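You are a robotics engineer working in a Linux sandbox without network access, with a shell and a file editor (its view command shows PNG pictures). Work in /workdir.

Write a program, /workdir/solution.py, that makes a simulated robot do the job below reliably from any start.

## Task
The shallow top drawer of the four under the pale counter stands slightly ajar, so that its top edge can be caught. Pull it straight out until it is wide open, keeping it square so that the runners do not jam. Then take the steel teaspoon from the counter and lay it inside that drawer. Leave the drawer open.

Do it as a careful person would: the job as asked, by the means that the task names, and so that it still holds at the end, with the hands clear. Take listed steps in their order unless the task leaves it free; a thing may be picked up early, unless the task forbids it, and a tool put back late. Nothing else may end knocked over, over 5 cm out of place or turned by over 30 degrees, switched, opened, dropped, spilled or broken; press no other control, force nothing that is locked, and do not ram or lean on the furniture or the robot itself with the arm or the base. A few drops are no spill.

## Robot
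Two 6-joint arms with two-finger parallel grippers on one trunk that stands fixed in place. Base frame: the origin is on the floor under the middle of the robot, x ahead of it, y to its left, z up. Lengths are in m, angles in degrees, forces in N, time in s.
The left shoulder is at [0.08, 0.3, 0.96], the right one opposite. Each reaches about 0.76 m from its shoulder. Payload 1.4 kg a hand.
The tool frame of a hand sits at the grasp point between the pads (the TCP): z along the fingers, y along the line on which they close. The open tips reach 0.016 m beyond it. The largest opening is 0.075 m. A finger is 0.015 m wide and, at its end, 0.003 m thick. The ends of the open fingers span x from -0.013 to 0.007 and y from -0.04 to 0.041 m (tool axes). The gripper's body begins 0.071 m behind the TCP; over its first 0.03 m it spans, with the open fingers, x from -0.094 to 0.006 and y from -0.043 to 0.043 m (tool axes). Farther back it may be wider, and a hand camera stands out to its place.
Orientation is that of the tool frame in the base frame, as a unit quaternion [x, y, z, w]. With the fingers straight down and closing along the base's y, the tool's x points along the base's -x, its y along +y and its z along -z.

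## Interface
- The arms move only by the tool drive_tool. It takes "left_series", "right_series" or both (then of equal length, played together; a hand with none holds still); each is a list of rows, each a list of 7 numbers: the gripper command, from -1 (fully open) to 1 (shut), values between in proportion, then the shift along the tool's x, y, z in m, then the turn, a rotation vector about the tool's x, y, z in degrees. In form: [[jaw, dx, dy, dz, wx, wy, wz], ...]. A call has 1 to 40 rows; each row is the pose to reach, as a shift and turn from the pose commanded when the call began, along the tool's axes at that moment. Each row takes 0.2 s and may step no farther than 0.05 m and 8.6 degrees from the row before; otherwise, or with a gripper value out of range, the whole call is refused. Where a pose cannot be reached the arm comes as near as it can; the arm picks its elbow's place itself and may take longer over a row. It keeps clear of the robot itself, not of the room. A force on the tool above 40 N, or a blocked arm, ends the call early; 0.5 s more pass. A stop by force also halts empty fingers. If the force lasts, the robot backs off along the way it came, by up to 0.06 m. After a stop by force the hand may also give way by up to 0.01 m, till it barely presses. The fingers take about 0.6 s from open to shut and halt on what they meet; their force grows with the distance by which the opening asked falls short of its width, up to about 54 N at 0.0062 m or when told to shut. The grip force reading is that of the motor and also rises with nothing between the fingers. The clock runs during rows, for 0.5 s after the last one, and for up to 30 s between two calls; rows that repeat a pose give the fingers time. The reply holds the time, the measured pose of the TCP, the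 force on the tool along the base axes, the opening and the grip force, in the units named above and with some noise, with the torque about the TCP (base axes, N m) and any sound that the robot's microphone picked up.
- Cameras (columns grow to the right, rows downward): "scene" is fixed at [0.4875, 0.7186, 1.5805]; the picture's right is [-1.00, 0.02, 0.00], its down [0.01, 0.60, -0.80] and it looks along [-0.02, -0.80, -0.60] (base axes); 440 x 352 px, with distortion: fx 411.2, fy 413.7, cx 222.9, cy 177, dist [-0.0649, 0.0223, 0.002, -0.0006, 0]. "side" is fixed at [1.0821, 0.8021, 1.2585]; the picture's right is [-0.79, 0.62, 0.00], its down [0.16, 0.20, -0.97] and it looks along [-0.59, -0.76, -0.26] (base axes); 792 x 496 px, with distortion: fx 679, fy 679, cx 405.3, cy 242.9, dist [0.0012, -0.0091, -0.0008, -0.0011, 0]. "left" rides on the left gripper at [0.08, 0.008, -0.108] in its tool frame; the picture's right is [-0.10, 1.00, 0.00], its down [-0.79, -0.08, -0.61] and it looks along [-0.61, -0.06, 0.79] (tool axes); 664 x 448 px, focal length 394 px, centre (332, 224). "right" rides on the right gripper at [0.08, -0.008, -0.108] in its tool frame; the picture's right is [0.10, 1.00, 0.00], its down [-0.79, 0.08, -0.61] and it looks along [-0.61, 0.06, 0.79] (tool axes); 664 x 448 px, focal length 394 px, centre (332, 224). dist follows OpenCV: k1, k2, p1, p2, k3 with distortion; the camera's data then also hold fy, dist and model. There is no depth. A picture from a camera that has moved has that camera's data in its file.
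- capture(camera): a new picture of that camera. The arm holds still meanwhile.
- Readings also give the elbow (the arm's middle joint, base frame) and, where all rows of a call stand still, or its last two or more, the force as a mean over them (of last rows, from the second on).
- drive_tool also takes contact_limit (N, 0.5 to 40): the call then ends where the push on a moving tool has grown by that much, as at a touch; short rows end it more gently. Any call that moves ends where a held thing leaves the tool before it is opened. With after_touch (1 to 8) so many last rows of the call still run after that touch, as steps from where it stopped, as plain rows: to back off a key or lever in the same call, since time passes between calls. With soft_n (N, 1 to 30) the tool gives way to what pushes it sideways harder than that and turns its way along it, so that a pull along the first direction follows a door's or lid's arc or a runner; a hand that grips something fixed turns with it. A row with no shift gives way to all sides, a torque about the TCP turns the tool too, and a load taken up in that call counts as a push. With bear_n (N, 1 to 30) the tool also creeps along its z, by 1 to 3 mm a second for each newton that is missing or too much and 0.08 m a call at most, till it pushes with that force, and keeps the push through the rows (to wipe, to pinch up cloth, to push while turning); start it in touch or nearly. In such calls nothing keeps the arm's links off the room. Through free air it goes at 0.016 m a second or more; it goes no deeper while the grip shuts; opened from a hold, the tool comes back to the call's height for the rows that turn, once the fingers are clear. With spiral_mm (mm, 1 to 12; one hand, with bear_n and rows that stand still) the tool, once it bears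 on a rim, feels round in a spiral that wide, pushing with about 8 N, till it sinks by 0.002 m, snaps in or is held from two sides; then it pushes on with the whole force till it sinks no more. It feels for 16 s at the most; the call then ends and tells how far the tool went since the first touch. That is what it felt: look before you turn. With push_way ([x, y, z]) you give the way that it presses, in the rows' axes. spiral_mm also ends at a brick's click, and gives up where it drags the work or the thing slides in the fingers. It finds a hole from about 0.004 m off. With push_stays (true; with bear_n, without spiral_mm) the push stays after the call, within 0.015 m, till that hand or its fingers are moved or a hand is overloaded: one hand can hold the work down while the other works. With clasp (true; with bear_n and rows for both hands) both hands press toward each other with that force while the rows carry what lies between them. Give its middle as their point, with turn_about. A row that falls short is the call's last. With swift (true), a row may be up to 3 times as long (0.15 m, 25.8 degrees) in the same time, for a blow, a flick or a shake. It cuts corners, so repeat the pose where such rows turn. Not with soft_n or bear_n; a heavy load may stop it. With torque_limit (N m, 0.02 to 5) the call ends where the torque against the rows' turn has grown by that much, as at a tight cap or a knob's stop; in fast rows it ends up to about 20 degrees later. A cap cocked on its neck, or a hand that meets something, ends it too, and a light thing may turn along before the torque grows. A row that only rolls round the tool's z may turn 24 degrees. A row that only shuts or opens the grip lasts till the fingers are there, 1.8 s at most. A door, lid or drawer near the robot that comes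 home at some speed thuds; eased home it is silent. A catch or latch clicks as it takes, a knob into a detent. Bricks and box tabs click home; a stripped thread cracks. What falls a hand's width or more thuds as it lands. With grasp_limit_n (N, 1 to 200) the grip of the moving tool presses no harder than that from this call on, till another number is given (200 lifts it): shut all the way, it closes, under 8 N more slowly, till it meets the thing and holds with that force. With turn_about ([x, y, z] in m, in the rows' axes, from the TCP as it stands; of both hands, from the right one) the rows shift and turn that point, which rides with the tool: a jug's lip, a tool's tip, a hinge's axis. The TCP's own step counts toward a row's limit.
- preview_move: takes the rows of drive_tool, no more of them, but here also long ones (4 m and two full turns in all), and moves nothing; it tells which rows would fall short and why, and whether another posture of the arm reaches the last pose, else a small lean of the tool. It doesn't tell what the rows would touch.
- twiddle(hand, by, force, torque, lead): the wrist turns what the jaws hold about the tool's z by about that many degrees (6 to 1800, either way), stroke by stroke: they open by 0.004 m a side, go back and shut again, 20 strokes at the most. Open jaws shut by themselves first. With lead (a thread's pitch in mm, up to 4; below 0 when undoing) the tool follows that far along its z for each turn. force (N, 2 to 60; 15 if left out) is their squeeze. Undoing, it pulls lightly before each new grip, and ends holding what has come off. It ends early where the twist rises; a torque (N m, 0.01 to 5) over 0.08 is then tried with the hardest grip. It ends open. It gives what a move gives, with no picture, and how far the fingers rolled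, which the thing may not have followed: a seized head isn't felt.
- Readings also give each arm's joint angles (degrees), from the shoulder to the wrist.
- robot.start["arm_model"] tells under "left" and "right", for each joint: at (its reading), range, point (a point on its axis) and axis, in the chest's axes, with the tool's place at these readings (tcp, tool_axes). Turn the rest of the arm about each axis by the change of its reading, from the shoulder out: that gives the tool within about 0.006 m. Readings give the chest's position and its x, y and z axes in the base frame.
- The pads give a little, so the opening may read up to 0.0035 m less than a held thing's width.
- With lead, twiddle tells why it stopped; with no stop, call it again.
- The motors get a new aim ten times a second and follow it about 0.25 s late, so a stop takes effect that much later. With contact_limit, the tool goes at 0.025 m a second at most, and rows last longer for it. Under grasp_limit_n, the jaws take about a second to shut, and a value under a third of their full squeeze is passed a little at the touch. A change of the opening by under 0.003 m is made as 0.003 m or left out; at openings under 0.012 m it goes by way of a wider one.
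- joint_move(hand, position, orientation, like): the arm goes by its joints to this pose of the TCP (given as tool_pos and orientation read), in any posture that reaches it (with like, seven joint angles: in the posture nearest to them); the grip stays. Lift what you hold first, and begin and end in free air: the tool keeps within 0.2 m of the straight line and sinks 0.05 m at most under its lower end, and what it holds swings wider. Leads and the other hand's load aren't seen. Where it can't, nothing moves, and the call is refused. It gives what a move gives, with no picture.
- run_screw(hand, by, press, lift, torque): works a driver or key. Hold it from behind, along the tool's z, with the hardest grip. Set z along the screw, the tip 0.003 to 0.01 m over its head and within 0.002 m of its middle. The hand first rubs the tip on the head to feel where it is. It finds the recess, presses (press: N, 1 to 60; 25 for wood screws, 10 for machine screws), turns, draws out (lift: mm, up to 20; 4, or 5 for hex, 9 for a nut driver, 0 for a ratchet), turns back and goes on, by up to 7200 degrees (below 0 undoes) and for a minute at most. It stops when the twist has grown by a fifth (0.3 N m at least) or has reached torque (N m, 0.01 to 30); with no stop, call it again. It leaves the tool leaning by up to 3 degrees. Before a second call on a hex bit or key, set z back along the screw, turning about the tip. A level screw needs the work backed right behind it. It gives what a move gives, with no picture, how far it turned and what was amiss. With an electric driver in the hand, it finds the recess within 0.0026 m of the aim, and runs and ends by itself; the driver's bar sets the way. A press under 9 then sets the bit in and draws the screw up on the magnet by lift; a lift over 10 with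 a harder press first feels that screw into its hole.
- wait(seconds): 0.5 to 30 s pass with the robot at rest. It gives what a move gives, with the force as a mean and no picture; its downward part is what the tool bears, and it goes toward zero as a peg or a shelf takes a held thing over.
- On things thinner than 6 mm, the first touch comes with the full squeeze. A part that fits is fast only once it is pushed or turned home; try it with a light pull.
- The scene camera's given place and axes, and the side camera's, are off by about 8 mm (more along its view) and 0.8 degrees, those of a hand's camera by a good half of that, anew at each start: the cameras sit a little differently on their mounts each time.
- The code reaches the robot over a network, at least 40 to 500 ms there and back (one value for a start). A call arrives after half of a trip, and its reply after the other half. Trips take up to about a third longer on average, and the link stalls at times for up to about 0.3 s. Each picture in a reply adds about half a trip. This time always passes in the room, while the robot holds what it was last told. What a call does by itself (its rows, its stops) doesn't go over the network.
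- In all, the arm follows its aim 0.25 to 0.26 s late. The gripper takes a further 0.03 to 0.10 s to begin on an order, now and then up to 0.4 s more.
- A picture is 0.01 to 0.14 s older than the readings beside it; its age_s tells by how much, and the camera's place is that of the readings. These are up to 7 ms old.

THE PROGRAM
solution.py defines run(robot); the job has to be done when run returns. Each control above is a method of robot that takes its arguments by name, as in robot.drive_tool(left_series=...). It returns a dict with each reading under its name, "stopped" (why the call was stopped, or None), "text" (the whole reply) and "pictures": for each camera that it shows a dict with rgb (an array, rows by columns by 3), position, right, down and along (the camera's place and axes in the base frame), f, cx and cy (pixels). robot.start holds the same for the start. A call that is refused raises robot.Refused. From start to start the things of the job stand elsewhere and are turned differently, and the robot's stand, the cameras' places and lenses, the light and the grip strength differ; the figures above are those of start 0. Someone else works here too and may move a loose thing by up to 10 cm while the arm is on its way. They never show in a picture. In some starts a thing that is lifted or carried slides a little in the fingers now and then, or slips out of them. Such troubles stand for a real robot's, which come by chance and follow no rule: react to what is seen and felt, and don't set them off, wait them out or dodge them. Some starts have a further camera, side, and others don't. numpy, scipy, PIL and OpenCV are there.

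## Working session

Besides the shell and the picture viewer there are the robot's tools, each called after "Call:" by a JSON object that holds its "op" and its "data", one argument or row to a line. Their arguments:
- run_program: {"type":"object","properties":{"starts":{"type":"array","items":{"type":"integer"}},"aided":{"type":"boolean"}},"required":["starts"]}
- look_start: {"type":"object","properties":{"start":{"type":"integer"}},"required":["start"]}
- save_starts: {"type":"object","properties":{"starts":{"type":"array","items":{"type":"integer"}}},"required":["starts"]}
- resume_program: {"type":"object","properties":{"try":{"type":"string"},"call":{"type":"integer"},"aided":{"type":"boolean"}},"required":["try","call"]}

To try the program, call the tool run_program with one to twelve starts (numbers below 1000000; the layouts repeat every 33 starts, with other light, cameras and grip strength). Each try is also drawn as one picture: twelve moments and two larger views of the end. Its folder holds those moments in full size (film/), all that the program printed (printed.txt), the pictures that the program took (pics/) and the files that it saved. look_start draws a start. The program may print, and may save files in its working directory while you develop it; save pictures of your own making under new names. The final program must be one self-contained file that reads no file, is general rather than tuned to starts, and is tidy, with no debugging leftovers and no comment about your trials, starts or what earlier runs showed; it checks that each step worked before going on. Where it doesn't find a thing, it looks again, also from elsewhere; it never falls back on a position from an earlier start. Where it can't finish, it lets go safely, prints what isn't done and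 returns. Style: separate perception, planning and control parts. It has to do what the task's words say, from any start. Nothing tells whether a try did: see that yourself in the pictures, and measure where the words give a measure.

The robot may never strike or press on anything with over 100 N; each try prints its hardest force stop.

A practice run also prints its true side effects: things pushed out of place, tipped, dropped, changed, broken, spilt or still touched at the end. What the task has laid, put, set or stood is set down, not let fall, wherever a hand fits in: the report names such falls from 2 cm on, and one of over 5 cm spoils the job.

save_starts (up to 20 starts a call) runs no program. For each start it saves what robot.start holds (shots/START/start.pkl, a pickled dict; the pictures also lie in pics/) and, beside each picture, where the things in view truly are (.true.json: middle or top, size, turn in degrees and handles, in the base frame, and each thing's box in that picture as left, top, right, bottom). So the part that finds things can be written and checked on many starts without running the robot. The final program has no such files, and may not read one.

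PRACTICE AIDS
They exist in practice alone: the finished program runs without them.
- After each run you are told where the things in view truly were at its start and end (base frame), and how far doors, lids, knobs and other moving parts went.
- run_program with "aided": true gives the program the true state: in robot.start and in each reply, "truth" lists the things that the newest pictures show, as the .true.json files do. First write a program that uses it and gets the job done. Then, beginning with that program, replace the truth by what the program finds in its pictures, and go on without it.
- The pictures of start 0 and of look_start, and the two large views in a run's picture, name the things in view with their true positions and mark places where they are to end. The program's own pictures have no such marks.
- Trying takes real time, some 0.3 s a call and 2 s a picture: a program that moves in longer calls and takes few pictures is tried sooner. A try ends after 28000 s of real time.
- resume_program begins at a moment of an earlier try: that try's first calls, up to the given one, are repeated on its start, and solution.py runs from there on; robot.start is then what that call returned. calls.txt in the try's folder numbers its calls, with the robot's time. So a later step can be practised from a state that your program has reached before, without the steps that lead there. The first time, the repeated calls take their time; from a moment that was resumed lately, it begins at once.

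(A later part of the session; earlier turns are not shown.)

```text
truly, parts that move: top tea counter drawer slides from 0 (shut) to 475 (open) mm: 50 at the start, 50 to 461.1 on the way, 461.1 at the end; dial turns from 0 (shut) to 355 (open) degrees: 0 at the start, 0 to 0 on the way, 0 at the end; electric cooking pot heat dial turns from 210 (shut) to 0 (open) degrees: 210 at the start, 210 to 210 on the way, 210 at the end; left tea counter cupboard door turns from 0 (shut) to 94 (open) degrees: 0 at the start, 0 to 0 on the way, 0 at the end; second tea counter drawer slides from 0 (shut) to 475 (open) mm: 0 at the start, 0 to 0 on the way, 0 at the end; kettle switch turns from 0 (shut) to 14 (open) degrees: 0 at the start, 0 to 0 on the way, 0 at the end; third tea counter drawer slides from 0 (shut) to 475 (open) mm: 0 at the start, 0 to 0 on the way, 0 at the end
                                                                                                                                                                                                                                                                                                                                                                                                                                                                                                                                                                                                                                                                                                                                                                                                                                                                                                                                                                                                                                                                                                                                                                                                                                                                                                                                                                                                                                                                                                                                                                 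                                                                                                                                                                                                                                                                                                                                                                                                                                                                                                         
pull_drawer 7 None 0.4638 goal 0.4630
find_spoon 9 (-0.065,0.271,0.91,-163) mugs [-0.16 0.14 -0.2 0.29]
approach 10 False r [-0.0648 0.271 0.91 -156 27.5 0] -0.000
find_spoon 12 (-0.063,0.298,0.91,-161) mugs [-0.17 0.14 -0.2 0.29]
approach 14 True r [-0.0631 0.302 0.91 -158 27.5 0] -0.000
pinch 14 True 0.0044
carry 14 True [0.14 0.135 0.77 -164 25 0]
find_spoon 16 (0.144,0.129,0.77,-167) mugs [-0.17 0.14 -0.2 0.29]
measure_drawer 17 None 0.4622 +-0.0016
t 185.0 looks 18 todo ['draw the hands clear']

start 107: the program ran to its end; ended at 128 s after 66 calls; force stops 0; side effects: none; picture: runs/010_start107/film.png
truly, at the start (base frame, m): top tea counter drawer middle [0.851, -0.09, 0.787], slid to 0.05 (shut 0.0, open 0.475); teaspoon middle [0.486, -0.32, 0.917], turned -23.0 degrees; kitchen timer middle [0.325, -0.495, 0.927], turned -135.0 degrees; dial middle [0.325, -0.495, 0.958], turned to 0.0 degrees (shut 0.0, open 355.0); electric cooking pot heat dial middle [0.561, -0.504, 0.962], turned to 210.0 degrees (shut 210.0, open 0.0); mug middle [0.67, -0.292, 0.957], turned -115.0 degrees; left tea counter cupboard door middle [0.385, -0.348, 0.515], turned to 0.0 degrees (shut 0.0, open 94.0)
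truly, at the end (base frame, m): top tea counter drawer middle [0.563, 0.198, 0.787], slid to 0.4577 (shut 0.0, open 0.475); teaspoon middle [0.515, 0.039, 0.775], turned -23.0 degrees; top tea counter drawer inside top [0.61, 0.151, 0.768], turned -135.0 degrees; dial middle [0.325, -0.495, 0.958], turned to 0.0 degrees (shut 0.0, open 355.0); kitchen timer middle [0.325, -0.495, 0.927], turned -135.0 degrees; electric cooking pot heat dial middle [0.561, -0.504, 0.962], turned to 210.0 degrees (shut 210.0, open 0.0); electric cooking pot lid middle [0.653, -0.596, 1.125], turned -135.0 degrees; electric cooking pot middle [0.653, -0.596, 1.005], turned -135.0 degrees; mug middle [0.67, -0.292, 0.957], turned -115.0 degrees; induction plate heat dial middle [0.119, -0.77, 0.947], turned to 210.0 degrees (shut 210.0, open 0.0); induction plate middle [0.3, -0.838, 0.942], turned -135.0 degrees
truly, parts that move: top tea counter drawer slides from 0 (shut) to 475 (open) mm: 50 at the start, 50 to 457.7 on the way, 457.7 at the end; dial turns from 0 (shut) to 355 (open) degrees: 0 at the start, 0 to 0 on the way, 0 at the end; electric cooking pot heat dial turns from 210 (shut) to 0 (open) degrees: 210 at the start, 210 to 210 on the way, 210 at the end; left tea counter cupboard door turns from 0 (shut) to 94 (open) degrees: 0 at the start, 0 to 0 on the way, 0 at the end; induction plate heat dial turns from 210 (shut) to 0 (open) degrees: 210 at the start, 210 to 210 on the way, 210 at the end; second tea counter drawer slides from 0 (shut) to 475 (open) mm: 0 at the start, 0 to 0 on the way, 0 at the end; kettle switch turns from 0 (shut) to 14 (open) degrees: 0 at the start, 0 to 0 on the way, 0 at the end; third tea counter drawer slides from 0 (shut) to 475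 (open) mm: 0 at the start, 0 to 0 on the way, 0 at the end
                                                                                                                                                                                                                                                                                                                                                                                                                                                                                                                                                                                                                                                                                                                                                                                                                                                                                                                                                                                                                                                                                                                                                                                                                                                                                                                                                                                                                                                                                                                                                                                                                                                                                                                                                                                                                                                                                                                                                                                                                                                                                                                                                                                                         
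pull_drawer 7 None 0.4619 goal 0.4630
find_spoon 11 (-0.098,0.421,0.91,-156) mugs [-0.16 0.11 -0.2 0.25]
approach 13 True r [-0.0964 0.423 0.91 -152 27.5 0] -0.000
pinch 13 True 0.0047
carry 13 True [0.14 0.15 0.77 -158 35 0]
find_spoon 15 (0.140,0.144,0.77,-154) mugs [-0.16 0.11 -0.2 0.25]
measure_drawer 16 None 0.4630 +-0.0019
t 127.7 looks 17 todo ['draw the hands clear']

start 108: the program did not end by itself; ended at 71 s after 34 calls; force stops 0; side effects: none; picture: runs/010_start108/film.png
truly, at the start (base frame, m): top tea counter drawer middle [0.886, -0.126, 0.787], slid to 0.05 (shut 0.0, open 0.475); teaspoon middle [0.689, -0.136, 0.917], turned -160.0 degrees; kitchen timer middle [0.361, -0.53, 0.927], turned -135.0 degrees; dial middle [0.361, -0.53, 0.958], turned to 0.0 degrees (shut 0.0, open 355.0); electric cooking pot heat dial middle [0.596, -0.539, 0.962], turned to 210.0 degrees (shut 210.0, open 0.0); left tea counter cupboard door middle [0.42, -0.383, 0.515], turned to 0.0 degrees (shut 0.0, open 94.0)
truly, at the end (base frame, m): top tea counter drawer middle [0.597, 0.164, 0.787], slid to 0.4592 (shut 0.0, open 0.475); teaspoon middle [0.689, -0.136, 0.917], turned -160.0 degrees; top tea counter drawer inside top [0.644, 0.117, 0.768], turned -135.0 degrees; mug middle [0.79, -0.323, 0.957], turned -115.0 degrees; mug middle [0.861, -0.182, 0.957], turned -155.0 degrees; electric cooking pot heat dial middle [0.596, -0.539, 0.962], turned to 210.0 degrees (shut 210.0, open 0.0); kettle switch middle [1.03, -0.135, 0.948], turned to 0.0 degrees (shut 0.0, open 14.0)
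truly, parts that move: top tea counter drawer slides from 0 (shut) to 475 (open) mm: 50 at the start, 50 to 459.2 on the way, 459.2 at the end; dial turns from 0 (shut) to 355 (open) degrees: 0 at the start, 0 to 0 on the way, 0 at the end; electric cooking pot heat dial turns from 210 (shut) to 0 (open) degrees: 210 at the start, 210 to 210 on the way, 210 at the end; left tea counter cupboard door turns from 0 (shut) to 94 (open) degrees: 0 at the start, 0 to 0 on the way, 0 at the end; induction plate heat dial turns from 210 (shut) to 0 (open) degrees: 210 at the start, 210 to 210 on the way, 210 at the end; second tea counter drawer slides from 0 (shut) to 475 (open) mm: 0 at the start, 0 to 0 on the way, 0 at the end; kettle switch turns from 0 (shut) to 14 (open) degrees: 0 at the start, 0 to 0 on the way, 0 at the end; third tea counter drawer slides from 0 (shut) to 475 (open) mm: 0 at the start, 0 to 0 on the way, 0 at the end
ate_arms innov [ 1.5  0.6 -1. ] [ 0.1 -0.1 -0. ] share 0.91 142 open 0.0498
  l t 29.2 n 1 at [ 0.5877 -0.004   1.0754] q [-25.  -2.  86.  71.  90.  -1.] F [1.3, 0.7, 2.6] op 0.0459 0.1  
  r t 34.6 n 24 at [-0.0156  0.6085  1.0706] q [-25.  -3.  87.  71.  91.  -1.] F [-0.1, 0.2, -1.3] op 0.0749 0.0  
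  l t 39.3 n 20 at [0.129  0.0075 0.8459] q [  9.  56.  90. -34.  66.  75.] F [0.2, 0.1, 2.1] op 0.0459 0.1  
  look 5 pull_drawer innov [ 1.1 -1.4 -4.1] [ 0.  -0.6  0.3] share 0.94 89 open 0.0498
  l t 41.2 n 3 at [0.0849 0.0087 0.8186] q [ 11.  67.  74. -30.  67.  77.] F [-8.4, 2.2, 3.2] op 0.0459 0.0  
  look 6 pull_drawer innov [ 0.8 -0.4 -1.3] [ 0.1 -0.   0. ] share 0.89 75 open 0.0498
  l t 43.4 n 5 at [0.0481 0.0004 0.8043] q [ 13.  77.  54. -19.  69.  77.] F [-10.8, 3.7, 2.9] op 0.0459 0.0  
  l t 44.6 n 1 at [0.0478 0.0005 0.8055] q [ 13.  77.  55. -19.  69.  77.] F [-8.3, 3.4, 3.4] op 0.0116 49.6  
  l t 51.9 n 33 at [ 0.4311 -0.0044  0.8019] q [-27.  41. 138. -50.  35.  51.] F [6.4, -1.8, 0.4] op 0.0116 49.9  
  l t 53.7 n 6 at [ 0.4609 -0.0045  0.8018] q [-32.  39. 139. -44.  31.  45.] F [5.3, -2.0, 0.1] op 0.0116 49.8  
  l t 55.3 n 1 at [ 0.4603 -0.0044  0.8018] q [-32.  39. 139. -44.  31.  45.] F [0.5, -0.6, 0.2] op 0.0597 0.1  
  l t 56.8 n 4 at [0.511  0.0113 0.8168] q [-41.  32. 141. -24.  25.  29.] F [2.4, -0.4, -5.6] op 0.0597 0.0  
  look 7 pull_drawer innov [-0.   0.4  0.3] [-0.1  0.   0. ] share 0.76 38 open 0.4651
## pull_drawer 7 None 0.4651 goal 0.4630
  l t 60.7 n 13 at [0.5934 0.0002 1.0802] q [-26.  -3.  85.  72.  89.  -0.] F [-2.2, 1.0, -2.7] op 0.0597 0.0  
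  r t 63.3 n 9 at [0.0006 0.3749 1.0983] q [ 7. 24. 48. 76. 89. -0.] F [-4.6, 0.6, -3.5] op 0.0749 0.0  
  look 8 sight_spoon innov [-0.2 -0.8  1.8] [-0.6 -0.2 -0. ] share 0.9 65 open 0.4651
search_spoon 8 (-0.061,0.151,0.91,65) 10.4 
  r t 66.8 n 5 at [0.066  0.2739 1.0685] q [ 23.  33.  44.  71. 101.  18.] F [-3.7, -1.9, -1.8] op 0.0749 0.1  
  look 9 sight_spoon innov [ 0.  -0.4  0.5] [-0.  -0.1  0.1] share 1.0 70 open 0.4651
search_spoon 9 (-0.062,0.147,0.91,64) 6.2 
## find_spoon 9 (-0.061,0.151,0.91,65) mugs [-0.22 0.04 -0.26 0.19]
  r t 69.6 n 1 at [0.0647 0.2729 1.0681] q [ 23.  33.  43.  71. 101.  18.] F [-6.0, -3.0, -5.0] op 0.0502 0.1  
  r t 71.3 n 5 at [-0.0222  0.212   0.9938] q [15. 40. 55. 40. 90. -0.] F [-4.4, -0.5, 0.3] op 0.0502 0.0  
  look 10 approach innov [ 1.6 -1.9 -0.6] [ 0.1 -0.3  0.2] share 0.92 59 open 0.4651
track_spoon 10 (-0.064,0.148,0.91,65)

start 109: the program did not end by itself; ended at 109 s after 56 calls; force stops 0; side effects: none; picture: runs/010_start109/film.png
truly, at the start (base frame, m): top tea counter drawer middle [0.886, -0.196, 0.787], slid to 0.05 (shut 0.0, open 0.475); teaspoon middle [0.6, -0.328, 0.917], turned -170.0 degrees; kitchen timer middle [0.361, -0.601, 0.927], turned -135.0 degrees; dial middle [0.361, -0.601, 0.958], turned to 0.0 degrees (shut 0.0, open 355.0); mug middle [0.704, -0.399, 0.957], turned -115.0 degrees; electric cooking pot heat dial middle [0.596, -0.61, 0.962], turned to 210.0 degrees (shut 210.0, open 0.0); mug middle [0.774, -0.258, 0.957], turned -155.0 degrees; left tea counter cupboard door middle [0.42, -0.454, 0.515], turned to 0.0 degrees (shut 0.0, open 94.0)
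truly, at the end (base frame, m): top tea counter drawer middle [0.603, 0.087, 0.787], slid to 0.4509 (shut 0.0, open 0.475); teaspoon middle [0.58, -0.031, 0.775], turned 177.0 degrees; top tea counter drawer inside top [0.65, 0.04, 0.768], turned -135.0 degrees; mug middle [0.774, -0.258, 0.957], turned -155.0 degrees; mug middle [0.704, -0.399, 0.957], turned -115.0 degrees
truly, parts that move: top tea counter drawer slides from 0 (shut) to 475 (open) mm: 50 at the start, 50 to 450.9 on the way, 450.9 at the end; dial turns from 0 (shut) to 355 (open) degrees: 0 at the start, 0 to 0 on the way, 0 at the end; electric cooking pot heat dial turns from 210 (shut) to 0 (open) degrees: 210 at the start, 210 to 210 on the way, 210 at the end; left tea counter cupboard door turns from 0 (shut) to 94 (open) degrees: 0 at the start, 0 to 0 on the way, 0 at the end; second tea counter drawer slides from 0 (shut) to 475 (open) mm: 0 at the start, 0 to 0 on the way, 0 at the end; kettle switch turns from 0 (shut) to 14 (open) degrees: 0 at the start, 0 to 0 on the way, 0 at the end; third tea counter drawer slides from 0 (shut) to 475 (open) mm: 0 at the start, 0 to 0 on the way, 0 at the end
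8 59 open 0.4629
track_spoon 10 (-0.085,0.301,0.91,54) 
search_spoon 10 (-0.086,0.301,0.91,55) 5.9 
  r t 76.0 n 3 at [-0.0766  0.316   0.9585] q [ -4.  45.  48.  59.  85. -12.] F [-9.7, 1.3, -2.6] op 0.05 0.2  
  r t 76.9 n 1 at [-0.0753  0.3151  0.9584] q [ -4.  45.  48.  59.  85. -12.] F [-10.4, 0.6, -4.7] op 0.05 0.0  
  r t 77.8 n 1 at [-0.0737  0.3136  0.9587] q [ -4.  45.  48.  59.  85. -12.] F [7.6, -0.7, 1.7] op 0.05 0.0  
  look 11 approach innov [-2.9  0.1 -0.4] [ 0.1  0.2 -0.2] share 0.83 57 open 0.4629
track_spoon 11 (-0.085,0.299,0.91,54) 
search_spoon 11 (-0.084,0.300,0.91,55) 4.6 
## approach 11 True r [-0.0846 0.299 0.91 -128 27.5 0] 0.000
  r t 80.7 n 5 at [-0.0801  0.303   0.9326] q [ -3.  46.  52.  53.  85. -11.] F [-2.9, -0.8, 1.1] op 0.05 0.1  
  r t 81.7 n 2 at [-0.0811  0.3028  0.9288] q [ -4.  47.  52.  52.  85. -11.] F [-4.5, -0.4, 2.3] op 0.05 0.1  
  r t 82.5 n 1 at [-0.0811  0.3027  0.9285] q [ -3.  47.  52.  53.  85. -11.] F [-5.7, 1.0, 2.8] op 0.0498 0.0  
  r t 83.7 n 1 at [-0.0846  0.3009  0.9286] q [ -4.  48.  51.  52.  85. -11.] F [0.4, 0.7, 2.3] op 0.0056 55.4  
  r t 85.3 n 5 at [-0.0708  0.3143  0.9356] q [ -4.  47.  49.  59.  85. -11.] F [-8.5, 1.1, -3.9] op 0.0052 55.8  
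  r t 92.5 n 4 at [-0.073   0.3119  0.9637] q [ -4.  45.  47.  60.  85. -11.] F [10.6, -0.5, 2.1] op 0.0052 56.1  
## pinch 11 True 0.0052
  r t 98.8 n 20 at [0.1409 0.1075 0.84  ] q [ 30.  62.  45.  45. 106.  27.] F [-10.8, -7.8, -0.6] op 0.0052 56.7  
  r t 99.8 n 2 at [0.1433 0.1086 0.807 ] q [ 30.  65.  47.  42. 106.  28.] F [3.6, 1.4, 0.9] op 0.0052 55.4  
  r t 101.2 n 4 at [0.1429 0.106  0.7879] q [ 30.  67.  47.  39. 106.  28.] F [2.6, 1.4, 1.0] op 0.0056 57.5  
  r t 102.0 n 1 at [0.143  0.1054 0.7863] q [ 30.  66.  48.  38. 106.  28.] F [4.2, 3.8, 3.4] op 0.0058 55.8  
  r t 102.8 n 1 at [0.1432 0.1055 0.7864] q [ 30.  66.  49.  37. 106.  28.] F [5.4, 3.1, 2.0] op 0.0058 56.3  
  r t 104.2 n 1 at [0.1423 0.1036 0.7873] q [ 30.  66.  49.  37. 106.  28.] F [3.4, 2.4, 0.4] op 0.0304 0.1  
## carry 11 True [0.14 0.105 0.77 -138 30 0]
  r t 105.4 n 3 at [0.1466 0.1161 0.811 ] q [ 30.  65.  44.  47. 105.  28.] F [-0.4, -0.3, -1.9] op 0.0304 0.0  
  r t 106.4 n 1 at [0.1459 0.1147 0.8154] q [ 30.  65.  43.  47. 106.  28.] F [-2.4, -2.2, -1.4] op 0.075 0.0  
  r t 108.8 n 7 at [0.1774 0.213  0.9791] q [28. 45. 42. 78. 90. -1.] F [-1.1, 0.4, -2.3] op 0.075 0.1  
  look 12 sight_spoon innov [ 1.1 -2.2  1.6] [-0.  -0.1  0.3] share 0.77 58 open 0.4613

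start 110: the program ran to its end; ended at 166 s after 73 calls; force stops 0; side effects: teaspoon was dropped, not set down; teaspoon was let fall 7 cm into its place; picture: runs/010_start110/film.png
truly, at the start (base frame, m): top tea counter drawer middle [0.886, -0.196, 0.787], slid to 0.05 (shut 0.0, open 0.475); teaspoon middle [0.542, -0.354, 0.917], turned -3.0 degrees; kitchen timer middle [0.361, -0.601, 0.927], turned -135.0 degrees; dial middle [0.361, -0.601, 0.958], turned to 0.0 degrees (shut 0.0, open 355.0); mug middle [0.699, -0.404, 0.957], turned -115.0 degrees; electric cooking pot heat dial middle [0.596, -0.61, 0.962], turned to 210.0 degrees (shut 210.0, open 0.0); mug middle [0.769, -0.263, 0.957], turned -155.0 degrees; left tea counter cupboard door middle [0.42, -0.454, 0.515], turned to 0.0 degrees (shut 0.0, open 94.0)
truly, at the end (base frame, m): top tea counter drawer middle [0.592, 0.098, 0.787], slid to 0.4658 (shut 0.0, open 0.475); teaspoon middle [0.558, -0.236, 0.888], turned -93.0 degrees; top tea counter drawer inside top [0.639, 0.051, 0.768], turned -135.0 degrees; dial middle [0.361, -0.601, 0.958], turned to 0.0 degrees (shut 0.0, open 355.0); kitchen timer middle [0.361, -0.601, 0.927], turned -135.0 degrees; induction plate heat dial middle [0.155, -0.876, 0.947], turned to 210.0 degrees (shut 210.0, open 0.0); induction plate middle [0.336, -0.944, 0.942], turned -135.0 degrees; electric cooking pot heat dial middle [0.596, -0.61, 0.962], turned to 210.0 degrees (shut 210.0, open 0.0); electric cooking pot lid middle [0.688, -0.702, 1.125], turned -135.0 degrees; electric cooking pot middle [0.688, -0.702, 1.005], turned -135.0 degrees
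truly, parts that move: top tea counter drawer slides from 0 (shut) to 475 (open) mm: 50 at the start, 49.8 to 466.3 on the way, 465.8 at the end; dial turns from 0 (shut) to 355 (open) degrees: 0 at the start, 0 to 0 on the way, 0 at the end; electric cooking pot heat dial turns from 210 (shut) to 0 (open) degrees: 210 at the start, 210 to 210 on the way, 210 at the end; left tea counter cupboard door turns from 0 (shut) to 94 (open) degrees: 0 at the start, 0 to 0 on the way, 0 at the end; second tea counter drawer slides from 0 (shut) to 475 (open) mm: 0 at the start, 0 to 0 on the way, 0 at the end; kettle switch turns from 0 (shut) to 14 (open) degrees: 0 at the start, 0 to 0 on the way, 0 at the end; third tea counter drawer slides from 0 (shut) to 475 (open) mm: 0 at the start, 0 to 0 on the way, 0 at the end; induction plate heat dial turns from 210 (shut) to 0 (open) degrees: 210 at the start, 210 to 210 on the way, 210 at the end
                                                                                                                                                                                                                                                                                                                                                                                                                                                                                                                                                                                                                                                                                                                                                                                                                                                                                                                                                                                                                                                                                                                                           
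pull_drawer 7 None 0.4677 goal 0.4630
find_spoon 11 (-0.063,0.356,0.91,-137) mugs [-0.17 0.11 -0.2 0.26]
approach 13 True r [-0.0625 0.36 0.91 -137 27.5 0] -0.000
pinch 13 True 0.0048
! carry 108.5 stopped in row 8 (right hand): the held thing left the tool; the commanded pose is now the {'stopped in row 8 (right hand)': 'the held thing left the tool; the commanded pose is now the measured one'}
carry 13 False [0.14 0.135 0.77 -154 25 0]
ve
    before=site.tool(view.hand,view.joints);seen=_obs(site,view)
                                                 ~~~~^^^^^^^^^^^
  File "solution.py", line 634, in observe
    seen = Sighting(view, self.tool(view.hand, view.joints), self.opening, expected)
  File "solution.py", line 483, in __init__
    self.fit = self.aim(np.zeros(7)).search().refine()
               ~~~~~~~~~~~~~~~~~~~~~~~~~~~~~~~~~~~~~^^
  File "solution.py", line 301, in refine
    offsets, found = self.offsets(here, normals, reach)
                     ~~~~~~~~~~~~^^^^^^^^^^^^^^^^^^^^^^
  File "solution.py", line 288, in offsets
    profile = self.picture.sample(self.picture.log, px).mean(2)
              ~~~~~~~~~~~~~~~~~~~^^^^^^^^^^^^^^^^^^^^^^
  File "solution.py", line 185, in sample
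    flat = np.float32(pixels).reshape(len(pixels), -1, 2)
ValueError: cannot reshape array of size 0 into shape (0,newaxis,2)

t 165.5 looks 24 todo ['lay the teaspoon in the drawer']

start 112: the program did not end by itself; ended at 94 s after 42 calls; force stops 0; side effects: none; picture: runs/010_start112/film.png
truly, at the start (base frame, m): top tea counter drawer middle [0.816, -0.196, 0.787], slid to 0.05 (shut 0.0, open 0.475); teaspoon middle [0.523, -0.287, 0.917], turned -138.0 degrees; kitchen timer middle [0.29, -0.601, 0.927], turned -135.0 degrees; dial middle [0.29, -0.601, 0.958], turned to 0.0 degrees (shut 0.0, open 355.0); mug middle [0.656, -0.376, 0.957], turned -115.0 degrees; electric cooking pot heat dial middle [0.525, -0.61, 0.962], turned to 210.0 degrees (shut 210.0, open 0.0); left tea counter cupboard door middle [0.349, -0.454, 0.515], turned to 0.0 degrees (shut 0.0, open 94.0); mug middle [0.727, -0.235, 0.957], turned -155.0 degrees
truly, at the end (base frame, m): top tea counter drawer middle [0.526, 0.094, 0.787], slid to 0.46 (shut 0.0, open 0.475); teaspoon middle [0.523, -0.287, 0.917], turned -138.0 degrees; top tea counter drawer inside top [0.573, 0.047, 0.768], turned -135.0 degrees; mug middle [0.656, -0.376, 0.957], turned -115.0 degrees; mug middle [0.727, -0.235, 0.957], turned -155.0 degrees; electric cooking pot heat dial middle [0.525, -0.61, 0.962], turned to 210.0 degrees (shut 210.0, open 0.0); dial middle [0.29, -0.601, 0.958], turned to 0.0 degrees (shut 0.0, open 355.0); kitchen timer middle [0.29, -0.601, 0.927], turned -135.0 degrees; electric cooking pot middle [0.617, -0.702, 1.005], turned -135.0 degrees; electric cooking pot lid middle [0.617, -0.702, 1.125], turned -135.0 degrees
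truly, parts that move: top tea counter drawer slides from 0 (shut) to 475 (open) mm: 50 at the start, 50 to 460 on the way, 460 at the end; dial turns from 0 (shut) to 355 (open) degrees: 0 at the start, 0 to 0 on the way, 0 at the end; electric cooking pot heat dial turns from 210 (shut) to 0 (open) degrees: 210 at the start, 210 to 210 on the way, 210 at the end; left tea counter cupboard door turns from 0 (shut) to 94 (open) degrees: 0 at the start, 0 to 0 on the way, 0 at the end; second tea counter drawer slides from 0 (shut) to 475 (open) mm: 0 at the start, 0 to 0 on the way, 0 at the end; kettle switch turns from 0 (shut) to 14 (open) degrees: 0 at the start, 0 to 0 on the way, 0 at the end; third tea counter drawer slides from 0 (shut) to 475 (open) mm: 0 at the start, 0 to 0 on the way, 0 at the end
.046  0.0019 0.8036] q [ 20.  71.  66. -20.  66.  77.] F [-5.4, 2.6, 2.7] op 0.011 53.3  
  l t 54.9 n 33 at [ 0.431  -0.0031  0.7996] q [-19.  34. 152. -50.  36.  48.] F [4.4, -3.3, 0.3] op 0.0106 52.9  
  l t 57.0 n 6 at [ 0.4594 -0.0032  0.7997] q [-25.  32. 153. -42.  32.  39.] F [4.4, -3.4, 0.3] op 0.0106 53.3  
  l t 58.3 n 1 at [0.4625 0.003  0.7998] q [-25.  32. 153. -40.  31.  39.] F [0.9, -0.1, -2.6] op 0.0597 0.1  
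  l t 59.9 n 4 at [ 0.5051 -0.0006  0.821 ] q [-35.  23. 152. -16.  27.  21.] F [2.7, 0.5, -4.8] op 0.0597 0.0  
  look 7 pull_drawer innov [-0.1 -0.1  0.8] [ 0.1  0.  -0.1] share 0.74 37 open 0.4675
## pull_drawer 7 None 0.4675 goal 0.4630
  l t 64.1 n 13 at [ 0.5937 -0.1016  1.0796] q [-26.  -3.  87.  71.  90.  -0.] F [-1.2, 1.0, -2.4] op 0.0597 0.0  
  r t 66.0 n 6 at [-0.0159  0.3341  1.0797] q [-1. 20. 58. 77. 89. -1.] F [-7.1, -0.7, -6.3] op 0.0749 0.1  
  look 8 sight_spoon innov [-3.4 -1.9  2.4] [-0.3 -0.4 -0.3] share 0.97 61 open 0.4674
search_spoon 8 (-0.021,0.017,0.77,89) -5.7 
  r t 69.7 n 5 at [-0.0009  0.1983  1.0753] q [12. 35. 38. 72. 89. -1.] F [-10.4, -3.1, -7.7] op 0.0749 0.1  
  look 9 sight_spoon innov [-1.2  0.7  0. ] [ 0.1  0.1 -0.2] share 0.91 52 open 0.4674
search_spoon 9 (-0.021,-0.052,0.77,86) -3.9 
  r t 74.6 n 11 at [0.0011 0.4924 1.08  ] q [-21.  -3.  85.  76.  90.  -2.] F [4.1, -0.7, 3.4] op 0.0749 0.0  
  look 10 sight_spoon innov [ 2.3  0.5 -0.5] [-0.1 -0.1  0. ] share 0.62 21 open 0.4675
search_spoon 10 (-0.053,0.274,0.91,86) 6.3 
  r t 78.8 n 7 at [0.032  0.3082 1.0578] q [ 8. 18. 65. 77. 99. 29.] F [-5.7, -1.7, -4.6] op 0.0749 0.0  
  look 11 sight_spoon innov [-0.6 -0.3  1. ] [-0.1  0.  -0.1] share 0.71 25 open 0.4674
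search_spoon 11 (-0.052,0.272,0.91,86) 7.3 
## find_spoon 11 (-0.052,0.272,0.91,86) mugs [-0.17 0.07 -0.2 0.22]
  r t 86.8 n 1 at [0.0319 0.3081 1.0583] q [  8.  18.  65.  77. 100.  29.] F [-4.3, -1.0, -4.0] op 0.0502 0.0  
  r t 89.6 n 10 at [-0.0389  0.324   0.9827] q [ -5.  19.  83.  54.  75. -34.] F [2.7, 1.0, 0.4] op 0.0502 0.0  
  look 12 approach innov [-0.1 -0.1 -0.6] [0.2 0.  0. ] share 0.65 20 open 0.4674
track_spoon 12 (-0.052,0.274,0.91,87) 
search_spoon 12 (-0.052,0.274,0.91,87) 7.1 
  r t 92.4 n 3 at [-0.0479  0.2953  0.9656] q [ -3.  23.  81.  50.  75. -33.] F [-2.3, -0.1, -0.5] op 0.0502 0.0  
  r t 93.4 n 1 at [-0.0477  0.2881  0.962 ] q [ -2.  24.  80.  49.  75. -32.] F [-9.1, -0.3, -3.8] op 0.0502 0.0  
  look 13 approach none
track_spoon 13 (-0.049,0.274,0.91,87)

start 114: the program ran to its end; ended at 136 s after 64 calls; force stops 0; side effects: none; picture: runs/010_start114/film.png
truly, at the start (base frame, m): top tea counter drawer middle [0.851, -0.232, 0.787], slid to 0.05 (shut 0.0, open 0.475); teaspoon middle [0.526, -0.424, 0.917], turned 37.0 degrees; mug middle [0.675, -0.428, 0.957], turned -115.0 degrees; kitchen timer middle [0.325, -0.636, 0.927], turned -135.0 degrees; dial middle [0.325, -0.636, 0.958], turned to 0.0 degrees (shut 0.0, open 355.0); mug middle [0.745, -0.287, 0.957], turned -155.0 degrees; electric cooking pot heat dial middle [0.561, -0.645, 0.962], turned to 210.0 degrees (shut 210.0, open 0.0); left tea counter cupboard door middle [0.385, -0.489, 0.515], turned to 0.0 degrees (shut 0.0, open 94.0)
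truly, at the end (base frame, m): top tea counter drawer middle [0.561, 0.059, 0.787], slid to 0.4608 (shut 0.0, open 0.475); teaspoon middle [0.566, -0.052, 0.775], turned 28.0 degrees; top tea counter drawer inside top [0.608, 0.012, 0.768], turned -135.0 degrees; dial middle [0.325, -0.636, 0.958], turned to 0.0 degrees (shut 0.0, open 355.0); kitchen timer middle [0.325, -0.636, 0.927], turned -135.0 degrees; electric cooking pot heat dial middle [0.561, -0.645, 0.962], turned to 210.0 degrees (shut 210.0, open 0.0); mug middle [0.675, -0.428, 0.957], turned -115.0 degrees; electric cooking pot lid middle [0.653, -0.738, 1.125], turned -135.0 degrees
truly, parts that move: top tea counter drawer slides from 0 (shut) to 475 (open) mm: 50 at the start, 50 to 460.8 on the way, 460.8 at the end; dial turns from 0 (shut) to 355 (open) degrees: 0 at the start, 0 to 0 on the way, 0 at the end; electric cooking pot heat dial turns from 210 (shut) to 0 (open) degrees: 210 at the start, 210 to 210 on the way, 210 at the end; left tea counter cupboard door turns from 0 (shut) to 94 (open) degrees: 0 at the start, 0 to 0 on the way, 0 at the end; second tea counter drawer slides from 0 (shut) to 475 (open) mm: 0 at the start, 0 to 0 on the way, 0 at the end; kettle switch turns from 0 (shut) to 14 (open) degrees: 0 at the start, 0 to 0 on the way, 0 at the end; third tea counter drawer slides from 0 (shut) to 475 (open) mm: 0 at the start, 0 to 0 on the way, 0 at the end
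                                                                                                                                                                                                                                                                                                                                                                                                                                                                                                                                                                                                                                                                                                                                                                                                                                                                                                                                                                                                                                                                                                                                                                                                                                                                                                                                                                                                                                                                                                                                                                                                                                                                                                                                                                                                                                                                                                                                                                                                                                                                                                                                                                                                              
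pull_drawer 7 None 0.4683 goal 0.4630
find_spoon 11 (-0.100,0.369,0.91,-96) mugs [-0.16 0.1 -0.2 0.24]
approach 13 True r [-0.1 0.362 0.91 -105 27.5 0] -0.000
pinch 13 True 0.0048
carry 13 True [0.14 0.075 0.77 -109 25 0]
find_spoon 15 (0.141,0.076,0.77,-108) mugs [-0.16 0.1 -0.2 0.24]
measure_drawer 16 None 0.4632 +-0.0021
t 135.6 looks 17 todo ['draw the hands clear']

start 116: the program did not end by itself; ended at 85 s after 37 calls; force stops 0; side effects: none; picture: runs/010_start116/film.png
truly, at the start (base frame, m): top tea counter drawer middle [0.851, -0.161, 0.787], slid to 0.05 (shut 0.0, open 0.475); teaspoon middle [0.631, -0.192, 0.917], turned 42.0 degrees; kitchen timer middle [0.325, -0.566, 0.927], turned -135.0 degrees; dial middle [0.325, -0.566, 0.958], turned to 0.0 degrees (shut 0.0, open 355.0); electric cooking pot heat dial middle [0.561, -0.575, 0.962], turned to 210.0 degrees (shut 210.0, open 0.0); left tea counter cupboard door middle [0.385, -0.418, 0.515], turned to 0.0 degrees (shut 0.0, open 94.0)
truly, at the end (base frame, m): top tea counter drawer middle [0.561, 0.129, 0.787], slid to 0.4599 (shut 0.0, open 0.475); teaspoon middle [0.631, -0.192, 0.917], turned 42.0 degrees; top tea counter drawer inside top [0.608, 0.082, 0.768], turned -135.0 degrees; mug middle [0.789, -0.244, 0.957], turned -115.0 degrees; mug middle [0.859, -0.102, 0.957], turned -155.0 degrees; electric cooking pot heat dial middle [0.561, -0.575, 0.962], turned to 210.0 degrees (shut 210.0, open 0.0); kettle switch middle [0.994, -0.17, 0.948], turned to 0.0 degrees (shut 0.0, open 14.0); second tea counter drawer middle [0.886, -0.196, 0.641], slid to 0.0 (shut 0.0, open 0.475)
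truly, parts that move: top tea counter drawer slides from 0 (shut) to 475 (open) mm: 50 at the start, 50 to 459.9 on the way, 459.9 at the end; dial turns from 0 (shut) to 355 (open) degrees: 0 at the start, 0 to 0 on the way, 0 at the end; electric cooking pot heat dial turns from 210 (shut) to 0 (open) degrees: 210 at the start, 210 to 210 on the way, 210 at the end; left tea counter cupboard door turns from 0 (shut) to 94 (open) degrees: 0 at the start, 0 to 0 on the way, 0 at the end; second tea counter drawer slides from 0 (shut) to 475 (open) mm: 0 at the start, 0 to 0 on the way, 0 at the end; kettle switch turns from 0 (shut) to 14 (open) degrees: 0 at the start, 0 to 0 on the way, 0 at the end; third tea counter drawer slides from 0 (shut) to 475 (open) mm: 0 at the start, 0 to 0 on the way, 0 at the end
046 0.0  
  look 5 pull_drawer innov [-0.1 -1.  -3.4] [ 0.2 -0.7  0.4] share 0.96 96 open 0.0499
  l t 43.3 n 3 at [0.0839 0.0046 0.8223] q [ 15.  64.  76. -24.  65.  77.] F [-10.3, 3.3, 2.9] op 0.046 0.0  
  look 6 pull_drawer innov [ 0.1 -0.2 -1.2] [ 0.1 -0.1  0.1] share 0.94 83 open 0.0499
  l t 46.0 n 5 at [0.0468 0.0011 0.8026] q [ 16.  75.  58. -16.  66.  77.] F [-9.7, 2.6, 2.9] op 0.046 0.1  
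  l t 47.4 n 1 at [0.0459 0.0009 0.8037] q [ 16.  75.  57. -16.  67.  77.] F [-7.9, 2.0, 3.0] op 0.011 56.6  
  l t 54.8 n 33 at [ 0.4304 -0.0011  0.8006] q [-23.  37. 143. -44.  35.  48.] F [5.0, -2.9, 0.0] op 0.011 57.2  
  l t 56.8 n 6 at [ 0.4588 -0.001   0.8008] q [-28.  35. 144. -37.  32.  41.] F [4.5, -3.7, 0.3] op 0.011 56.9  
  l t 58.6 n 1 at [ 0.4582 -0.0008  0.8007] q [-28.  35. 144. -37.  32.  41.] F [0.6, 0.0, 0.0] op 0.0598 0.0  
  l t 60.2 n 4 at [0.5083 0.0093 0.819 ] q [-38.  27. 145. -15.  27.  24.] F [1.2, 1.6, -0.2] op 0.0598 0.1  
  look 7 pull_drawer innov [-0.4  1.7  1. ] [-0.1  0.2 -0. ] share 0.89 49 open 0.4628
## pull_drawer 7 None 0.4628 goal 0.4630
  l t 64.6 n 13 at [ 0.5966 -0.0477  1.0826] q [-26.  -3.  86.  72.  89.  -0.] F [-4.0, -0.7, -5.8] op 0.0598 0.1  
  r t 66.8 n 7 at [-0.0012  0.3654  1.0991] q [ 3. 18. 56. 77. 90. -0.] F [-4.3, -0.1, -5.6] op 0.075 0.0  
  look 8 sight_spoon innov [-0.4 -0.3  2.1] [-0.4 -0.1 -0.3] share 0.76 53 open 0.4628
search_spoon 8 (-0.060,0.181,0.91,-92) 1.9 
  r t 70.7 n 5 at [0.0491 0.258  1.0645] q [ 19.  32.  45.  76. 102.  24.] F [-9.9, -4.2, -7.6] op 0.075 0.0  
  look 9 sight_spoon innov [-0.  -0.1  0.8] [-0.1  0.   0. ] share 0.82 51 open 0.4628
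search_spoon 9 (-0.060,0.178,0.91,-93) 4.9 
## find_spoon 9 (-0.060,0.178,0.91,-93) mugs [-0.2 0.08 -0.16 -0.06]
  r t 72.2 n 1 at [0.0473 0.2572 1.062 ] q [ 19.  32.  45.  76. 102.  24.] F [1.5, 0.2, 0.4] op 0.0499 0.2  
  r t 75.1 n 8 at [-0.048   0.2327  0.9938] q [  6.  38.  55.  53.  74. -26.] F [-3.5, 0.0, 0.8] op 0.0499 0.1  
  look 10 approach innov [ 1.2  0.3 -0.1] [ 0.2 -0.  -0.2] share 0.88 35 open 0.4628
track_spoon 10 (-0.060,0.180,0.91,-92) 
search_spoon 10 (-0.060,0.179,0.91,-92) 3.6 
  r t 82.9 n 3 at [-0.0602  0.2005  0.9608] q [  7.  47.  45.  52.  74. -26.] F [-9.6, -1.5, -2.4] op 0.0499 0.2  
  r t 84.1 n 1 at [-0.0571  0.197   0.9614] q [  7.  49.  43.  54.  75. -25.] F [-7.7, -1.5, -2.4] op 0.0499 0.2  
  look 11 approach innov [-1.5  0.2 -0.6] [ 0.  0. -0.] share 0.78 25 open 0.4628
track_spoon 11 (-0.058,0.180,0.91,-92)

start 117: the program did not end by itself; ended at 88 s after 36 calls; force stops 0; side effects: none; picture: runs/010_start117/film.png
truly, at the start (base frame, m): top tea counter drawer middle [0.816, -0.126, 0.787], slid to 0.05 (shut 0.0, open 0.475); teaspoon middle [0.619, -0.095, 0.917], turned 27.0 degrees; kitchen timer middle [0.29, -0.53, 0.927], turned -135.0 degrees; dial middle [0.29, -0.53, 0.958], turned to 0.0 degrees (shut 0.0, open 355.0); electric cooking pot heat dial middle [0.525, -0.539, 0.962], turned to 210.0 degrees (shut 210.0, open 0.0); left tea counter cupboard door middle [0.349, -0.383, 0.515], turned to 0.0 degrees (shut 0.0, open 94.0); mug middle [0.728, -0.234, 0.957], turned -115.0 degrees
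truly, at the end (base frame, m): top tea counter drawer middle [0.528, 0.162, 0.787], slid to 0.4574 (shut 0.0, open 0.475); teaspoon middle [0.619, -0.095, 0.917], turned 27.0 degrees; top tea counter drawer inside top [0.575, 0.116, 0.768], turned -135.0 degrees; mug middle [0.728, -0.234, 0.957], turned -115.0 degrees; mug middle [0.798, -0.092, 0.957], turned -155.0 degrees; kettle switch middle [0.959, -0.135, 0.948], turned to 0.0 degrees (shut 0.0, open 14.0); second tea counter drawer middle [0.851, -0.161, 0.641], slid to 0.0 (shut 0.0, open 0.475); electric cooking pot heat dial middle [0.525, -0.539, 0.962], turned to 210.0 degrees (shut 210.0, open 0.0); kettle middle [1.044, -0.186, 1.024], turned -135.0 degrees
truly, parts that move: top tea counter drawer slides from 0 (shut) to 475 (open) mm: 50 at the start, 50 to 457.4 on the way, 457.4 at the end; dial turns from 0 (shut) to 355 (open) degrees: 0 at the start, 0 to 0 on the way, 0 at the end; electric cooking pot heat dial turns from 210 (shut) to 0 (open) degrees: 210 at the start, 210 to 210 on the way, 210 at the end; left tea counter cupboard door turns from 0 (shut) to 94 (open) degrees: 0 at the start, 0 to 0 on the way, 0 at the end; second tea counter drawer slides from 0 (shut) to 475 (open) mm: 0 at the start, 0 to 0 on the way, 0 at the end; kettle switch turns from 0 (shut) to 14 (open) degrees: 0 at the start, 0 to 0 on the way, 0 at the end; third tea counter drawer slides from 0 (shut) to 475 (open) mm: 0 at the start, 0 to 0 on the way, 0 at the end
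 -32.  58.  72.] F [-7.2, 1.3, 3.6] op 0.0459 0.1  
  look 6 pull_drawer innov [ 0.7 -0.2 -0.5] [ 0.1 -0.1  0.1] share 0.94 83 open 0.0501
  l t 47.6 n 5 at [0.048  0.0009 0.8036] q [ 13.  65.  79. -27.  60.  73.] F [-8.3, 2.1, 3.1] op 0.0459 0.1  
  l t 49.0 n 1 at [0.0472 0.0009 0.804 ] q [ 13.  65.  79. -27.  60.  73.] F [-6.4, 2.4, 2.8] op 0.0111 52.5  
  l t 56.4 n 33 at [ 0.432  -0.0034  0.8022] q [-33.  33. 141. -20.  28.  24.] F [4.3, -1.5, 0.7] op 0.0111 53.3  
  l t 58.4 n 6 at [ 0.4604 -0.0031  0.8026] q [-39.  33. 139.  -7.  26.  12.] F [5.4, -2.6, 0.3] op 0.0111 53.2  
  l t 59.8 n 1 at [0.4622 0.0038 0.8015] q [-39.  33. 139.  -5.  26.  11.] F [0.8, -0.4, -1.3] op 0.0597 0.0  
  l t 61.4 n 4 at [0.5031 0.0014 0.8202] q [-48.  31. 134.  19.  25.  -8.] F [1.3, 0.2, -3.7] op 0.0597 0.0  {'left hand out of reach, approached as far as the arm can': "row 4 (row 4: the arm would meet the robot's body; short by 0.003 m and 0.0 degrees)"}
## ! pull_drawer 61.4  {'left hand out of reach, approached as far as the arm can': "row 4 (row 4: the arm would meet the robot's bod
  look 7 pull_drawer innov [ 0.1  0.1 -1.5] [-0.1  0.  -0.1] share 0.71 40 open 0.466
## pull_drawer 7 None 0.4660 goal 0.4630
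  l t 65.7 n 12 at [ 0.5425 -0.0493  1.0758] q [-26.  -3.  86.  72.  89.  -1.] F [-0.3, 0.4, -3.6] op 0.0597 0.2  
  r t 68.0 n 7 at [-0.0076  0.3744  1.0994] q [ 6. 11. 65. 77. 89. -0.] F [-5.6, -0.6, -5.4] op 0.075 0.1  
  look 8 sight_spoon innov [-3.6 -2.   2.5] [-0.  -0.2 -0.2] share 0.84 61 open 0.4659
search_spoon 8 (-0.033,0.119,0.91,-107) 7.8 
  r t 70.4 n 6 at [0.0555 0.2202 1.0644] q [26. 36. 39. 78. 98. 17.] F [-3.1, -2.3, -1.6] op 0.075 0.0  
  look 9 sight_spoon innov [-0.5  0.4  0.5] [-0.1  0.1 -0. ] share 0.88 53 open 0.4659
search_spoon 9 (-0.033,0.120,0.91,-106) 7.4 
## find_spoon 9 (-0.033,0.120,0.91,-106) mugs [-0.16 -0.03 -0.2 0.12]
  r t 80.3 n 1 at [0.0551 0.2208 1.0645] q [26. 36. 39. 78. 98. 18.] F [-4.5, -2.9, -2.8] op 0.0501 0.1  
  r t 82.2 n 4 at [-0.0133  0.1743  0.9895] q [19. 39. 55. 51. 86. -5.] F [6.2, 2.3, 2.5] op 0.0501 0.0  
  look 10 approach innov [ 0.2  0.3 -0.3] [ 0.1 -0.   0. ] share 0.9 44 open 0.4659
track_spoon 10 (-0.036,0.115,0.91,-108) 
search_spoon 10 (-0.035,0.115,0.91,-107) 4.4 
  r t 87.0 n 3 at [-0.0299  0.1303  0.9606] q [19. 54. 34. 55. 86. -6.] F [-13.4, -5.8, -4.2] op 0.0501 0.2  
  look 11 approach innov [-2.4  0.9 -0.3] [ 0.1  0.1 -0.1] share 0.85 41 open 0.4659
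track_spoon 11 (-0.035,0.113,0.91,-107)

start 118: the program ran to its end; ended at 170 s after 60 calls; force stops 0; side effects: none; picture: runs/010_start118/film.png
truly, at the start (base frame, m): top tea counter drawer middle [0.851, -0.09, 0.787], slid to 0.05 (shut 0.0, open 0.475); teaspoon middle [0.606, -0.152, 0.917], turned -145.0 degrees; kitchen timer middle [0.325, -0.495, 0.927], turned -135.0 degrees; dial middle [0.325, -0.495, 0.958], turned to 0.0 degrees (shut 0.0, open 355.0); electric cooking pot heat dial middle [0.561, -0.504, 0.962], turned to 210.0 degrees (shut 210.0, open 0.0); left tea counter cupboard door middle [0.385, -0.348, 0.515], turned to 0.0 degrees (shut 0.0, open 94.0)
truly, at the end (base frame, m): top tea counter drawer middle [0.562, 0.198, 0.787], slid to 0.4584 (shut 0.0, open 0.475); teaspoon middle [0.517, 0.041, 0.775], turned 159.0 degrees; top tea counter drawer inside top [0.609, 0.152, 0.768], turned -135.0 degrees; dial middle [0.325, -0.495, 0.958], turned to 0.0 degrees (shut 0.0, open 355.0); kitchen timer middle [0.325, -0.495, 0.927], turned -135.0 degrees; electric cooking pot heat dial middle [0.561, -0.504, 0.962], turned to 210.0 degrees (shut 210.0, open 0.0); electric cooking pot lid middle [0.653, -0.596, 1.125], turned -135.0 degrees; electric cooking pot middle [0.653, -0.596, 1.005], turned -135.0 degrees; induction plate middle [0.3, -0.838, 0.942], turned -135.0 degrees
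truly, parts that move: top tea counter drawer slides from 0 (shut) to 475 (open) mm: 50 at the start, 50 to 458.4 on the way, 458.4 at the end; dial turns from 0 (shut) to 355 (open) degrees: 0 at the start, 0 to 0 on the way, 0 at the end; electric cooking pot heat dial turns from 210 (shut) to 0 (open) degrees: 210 at the start, 210 to 210 on the way, 210 at the end; left tea counter cupboard door turns from 0 (shut) to 94 (open) degrees: 0 at the start, 0 to 0 on the way, 0 at the end; induction plate heat dial turns from 210 (shut) to 0 (open) degrees: 210 at the start, 210 to 210 on the way, 210 at the end; second tea counter drawer slides from 0 (shut) to 475 (open) mm: 0 at the start, 0 to 0 on the way, 0 at the end; kettle switch turns from 0 (shut) to 14 (open) degrees: 0 at the start, 0 to 0 on the way, 0 at the end; third tea counter drawer slides from 0 (shut) to 475 (open) mm: 0 at the start, 0 to 0 on the way, 0 at the end
                                                                                                                                                                                                                                                                                                                                                                                                                                                                                                                                                                                                                                                                                                                                                                                                                                                                                                                                                                                                                                                                                                                                                                                                                                                                                                                                                                                                                                                                                                        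                                                                                                                                                                                                                                                                                                                                                                                                                                                                                                                                                                                                                                                                                                     
pull_drawer 7 None 0.4619 goal 0.4630
find_spoon 9 (-0.064,0.216,0.91,79) mugs [-0.16 -0.02 -0.2 0.13]
approach 11 True r [-0.0629 0.215 0.91 -105 32.5 0] 0.000
pinch 11 True 0.0049
carry 11 True [0.14 0.15 0.77 -158 40 0]
find_spoon 13 (0.139,0.142,0.77,20) mugs [-0.16 -0.02 -0.2 0.13]
measure_drawer 14 None 0.4610 +-0.0017
t 169.9 looks 15 todo ['draw the hands clear']
```

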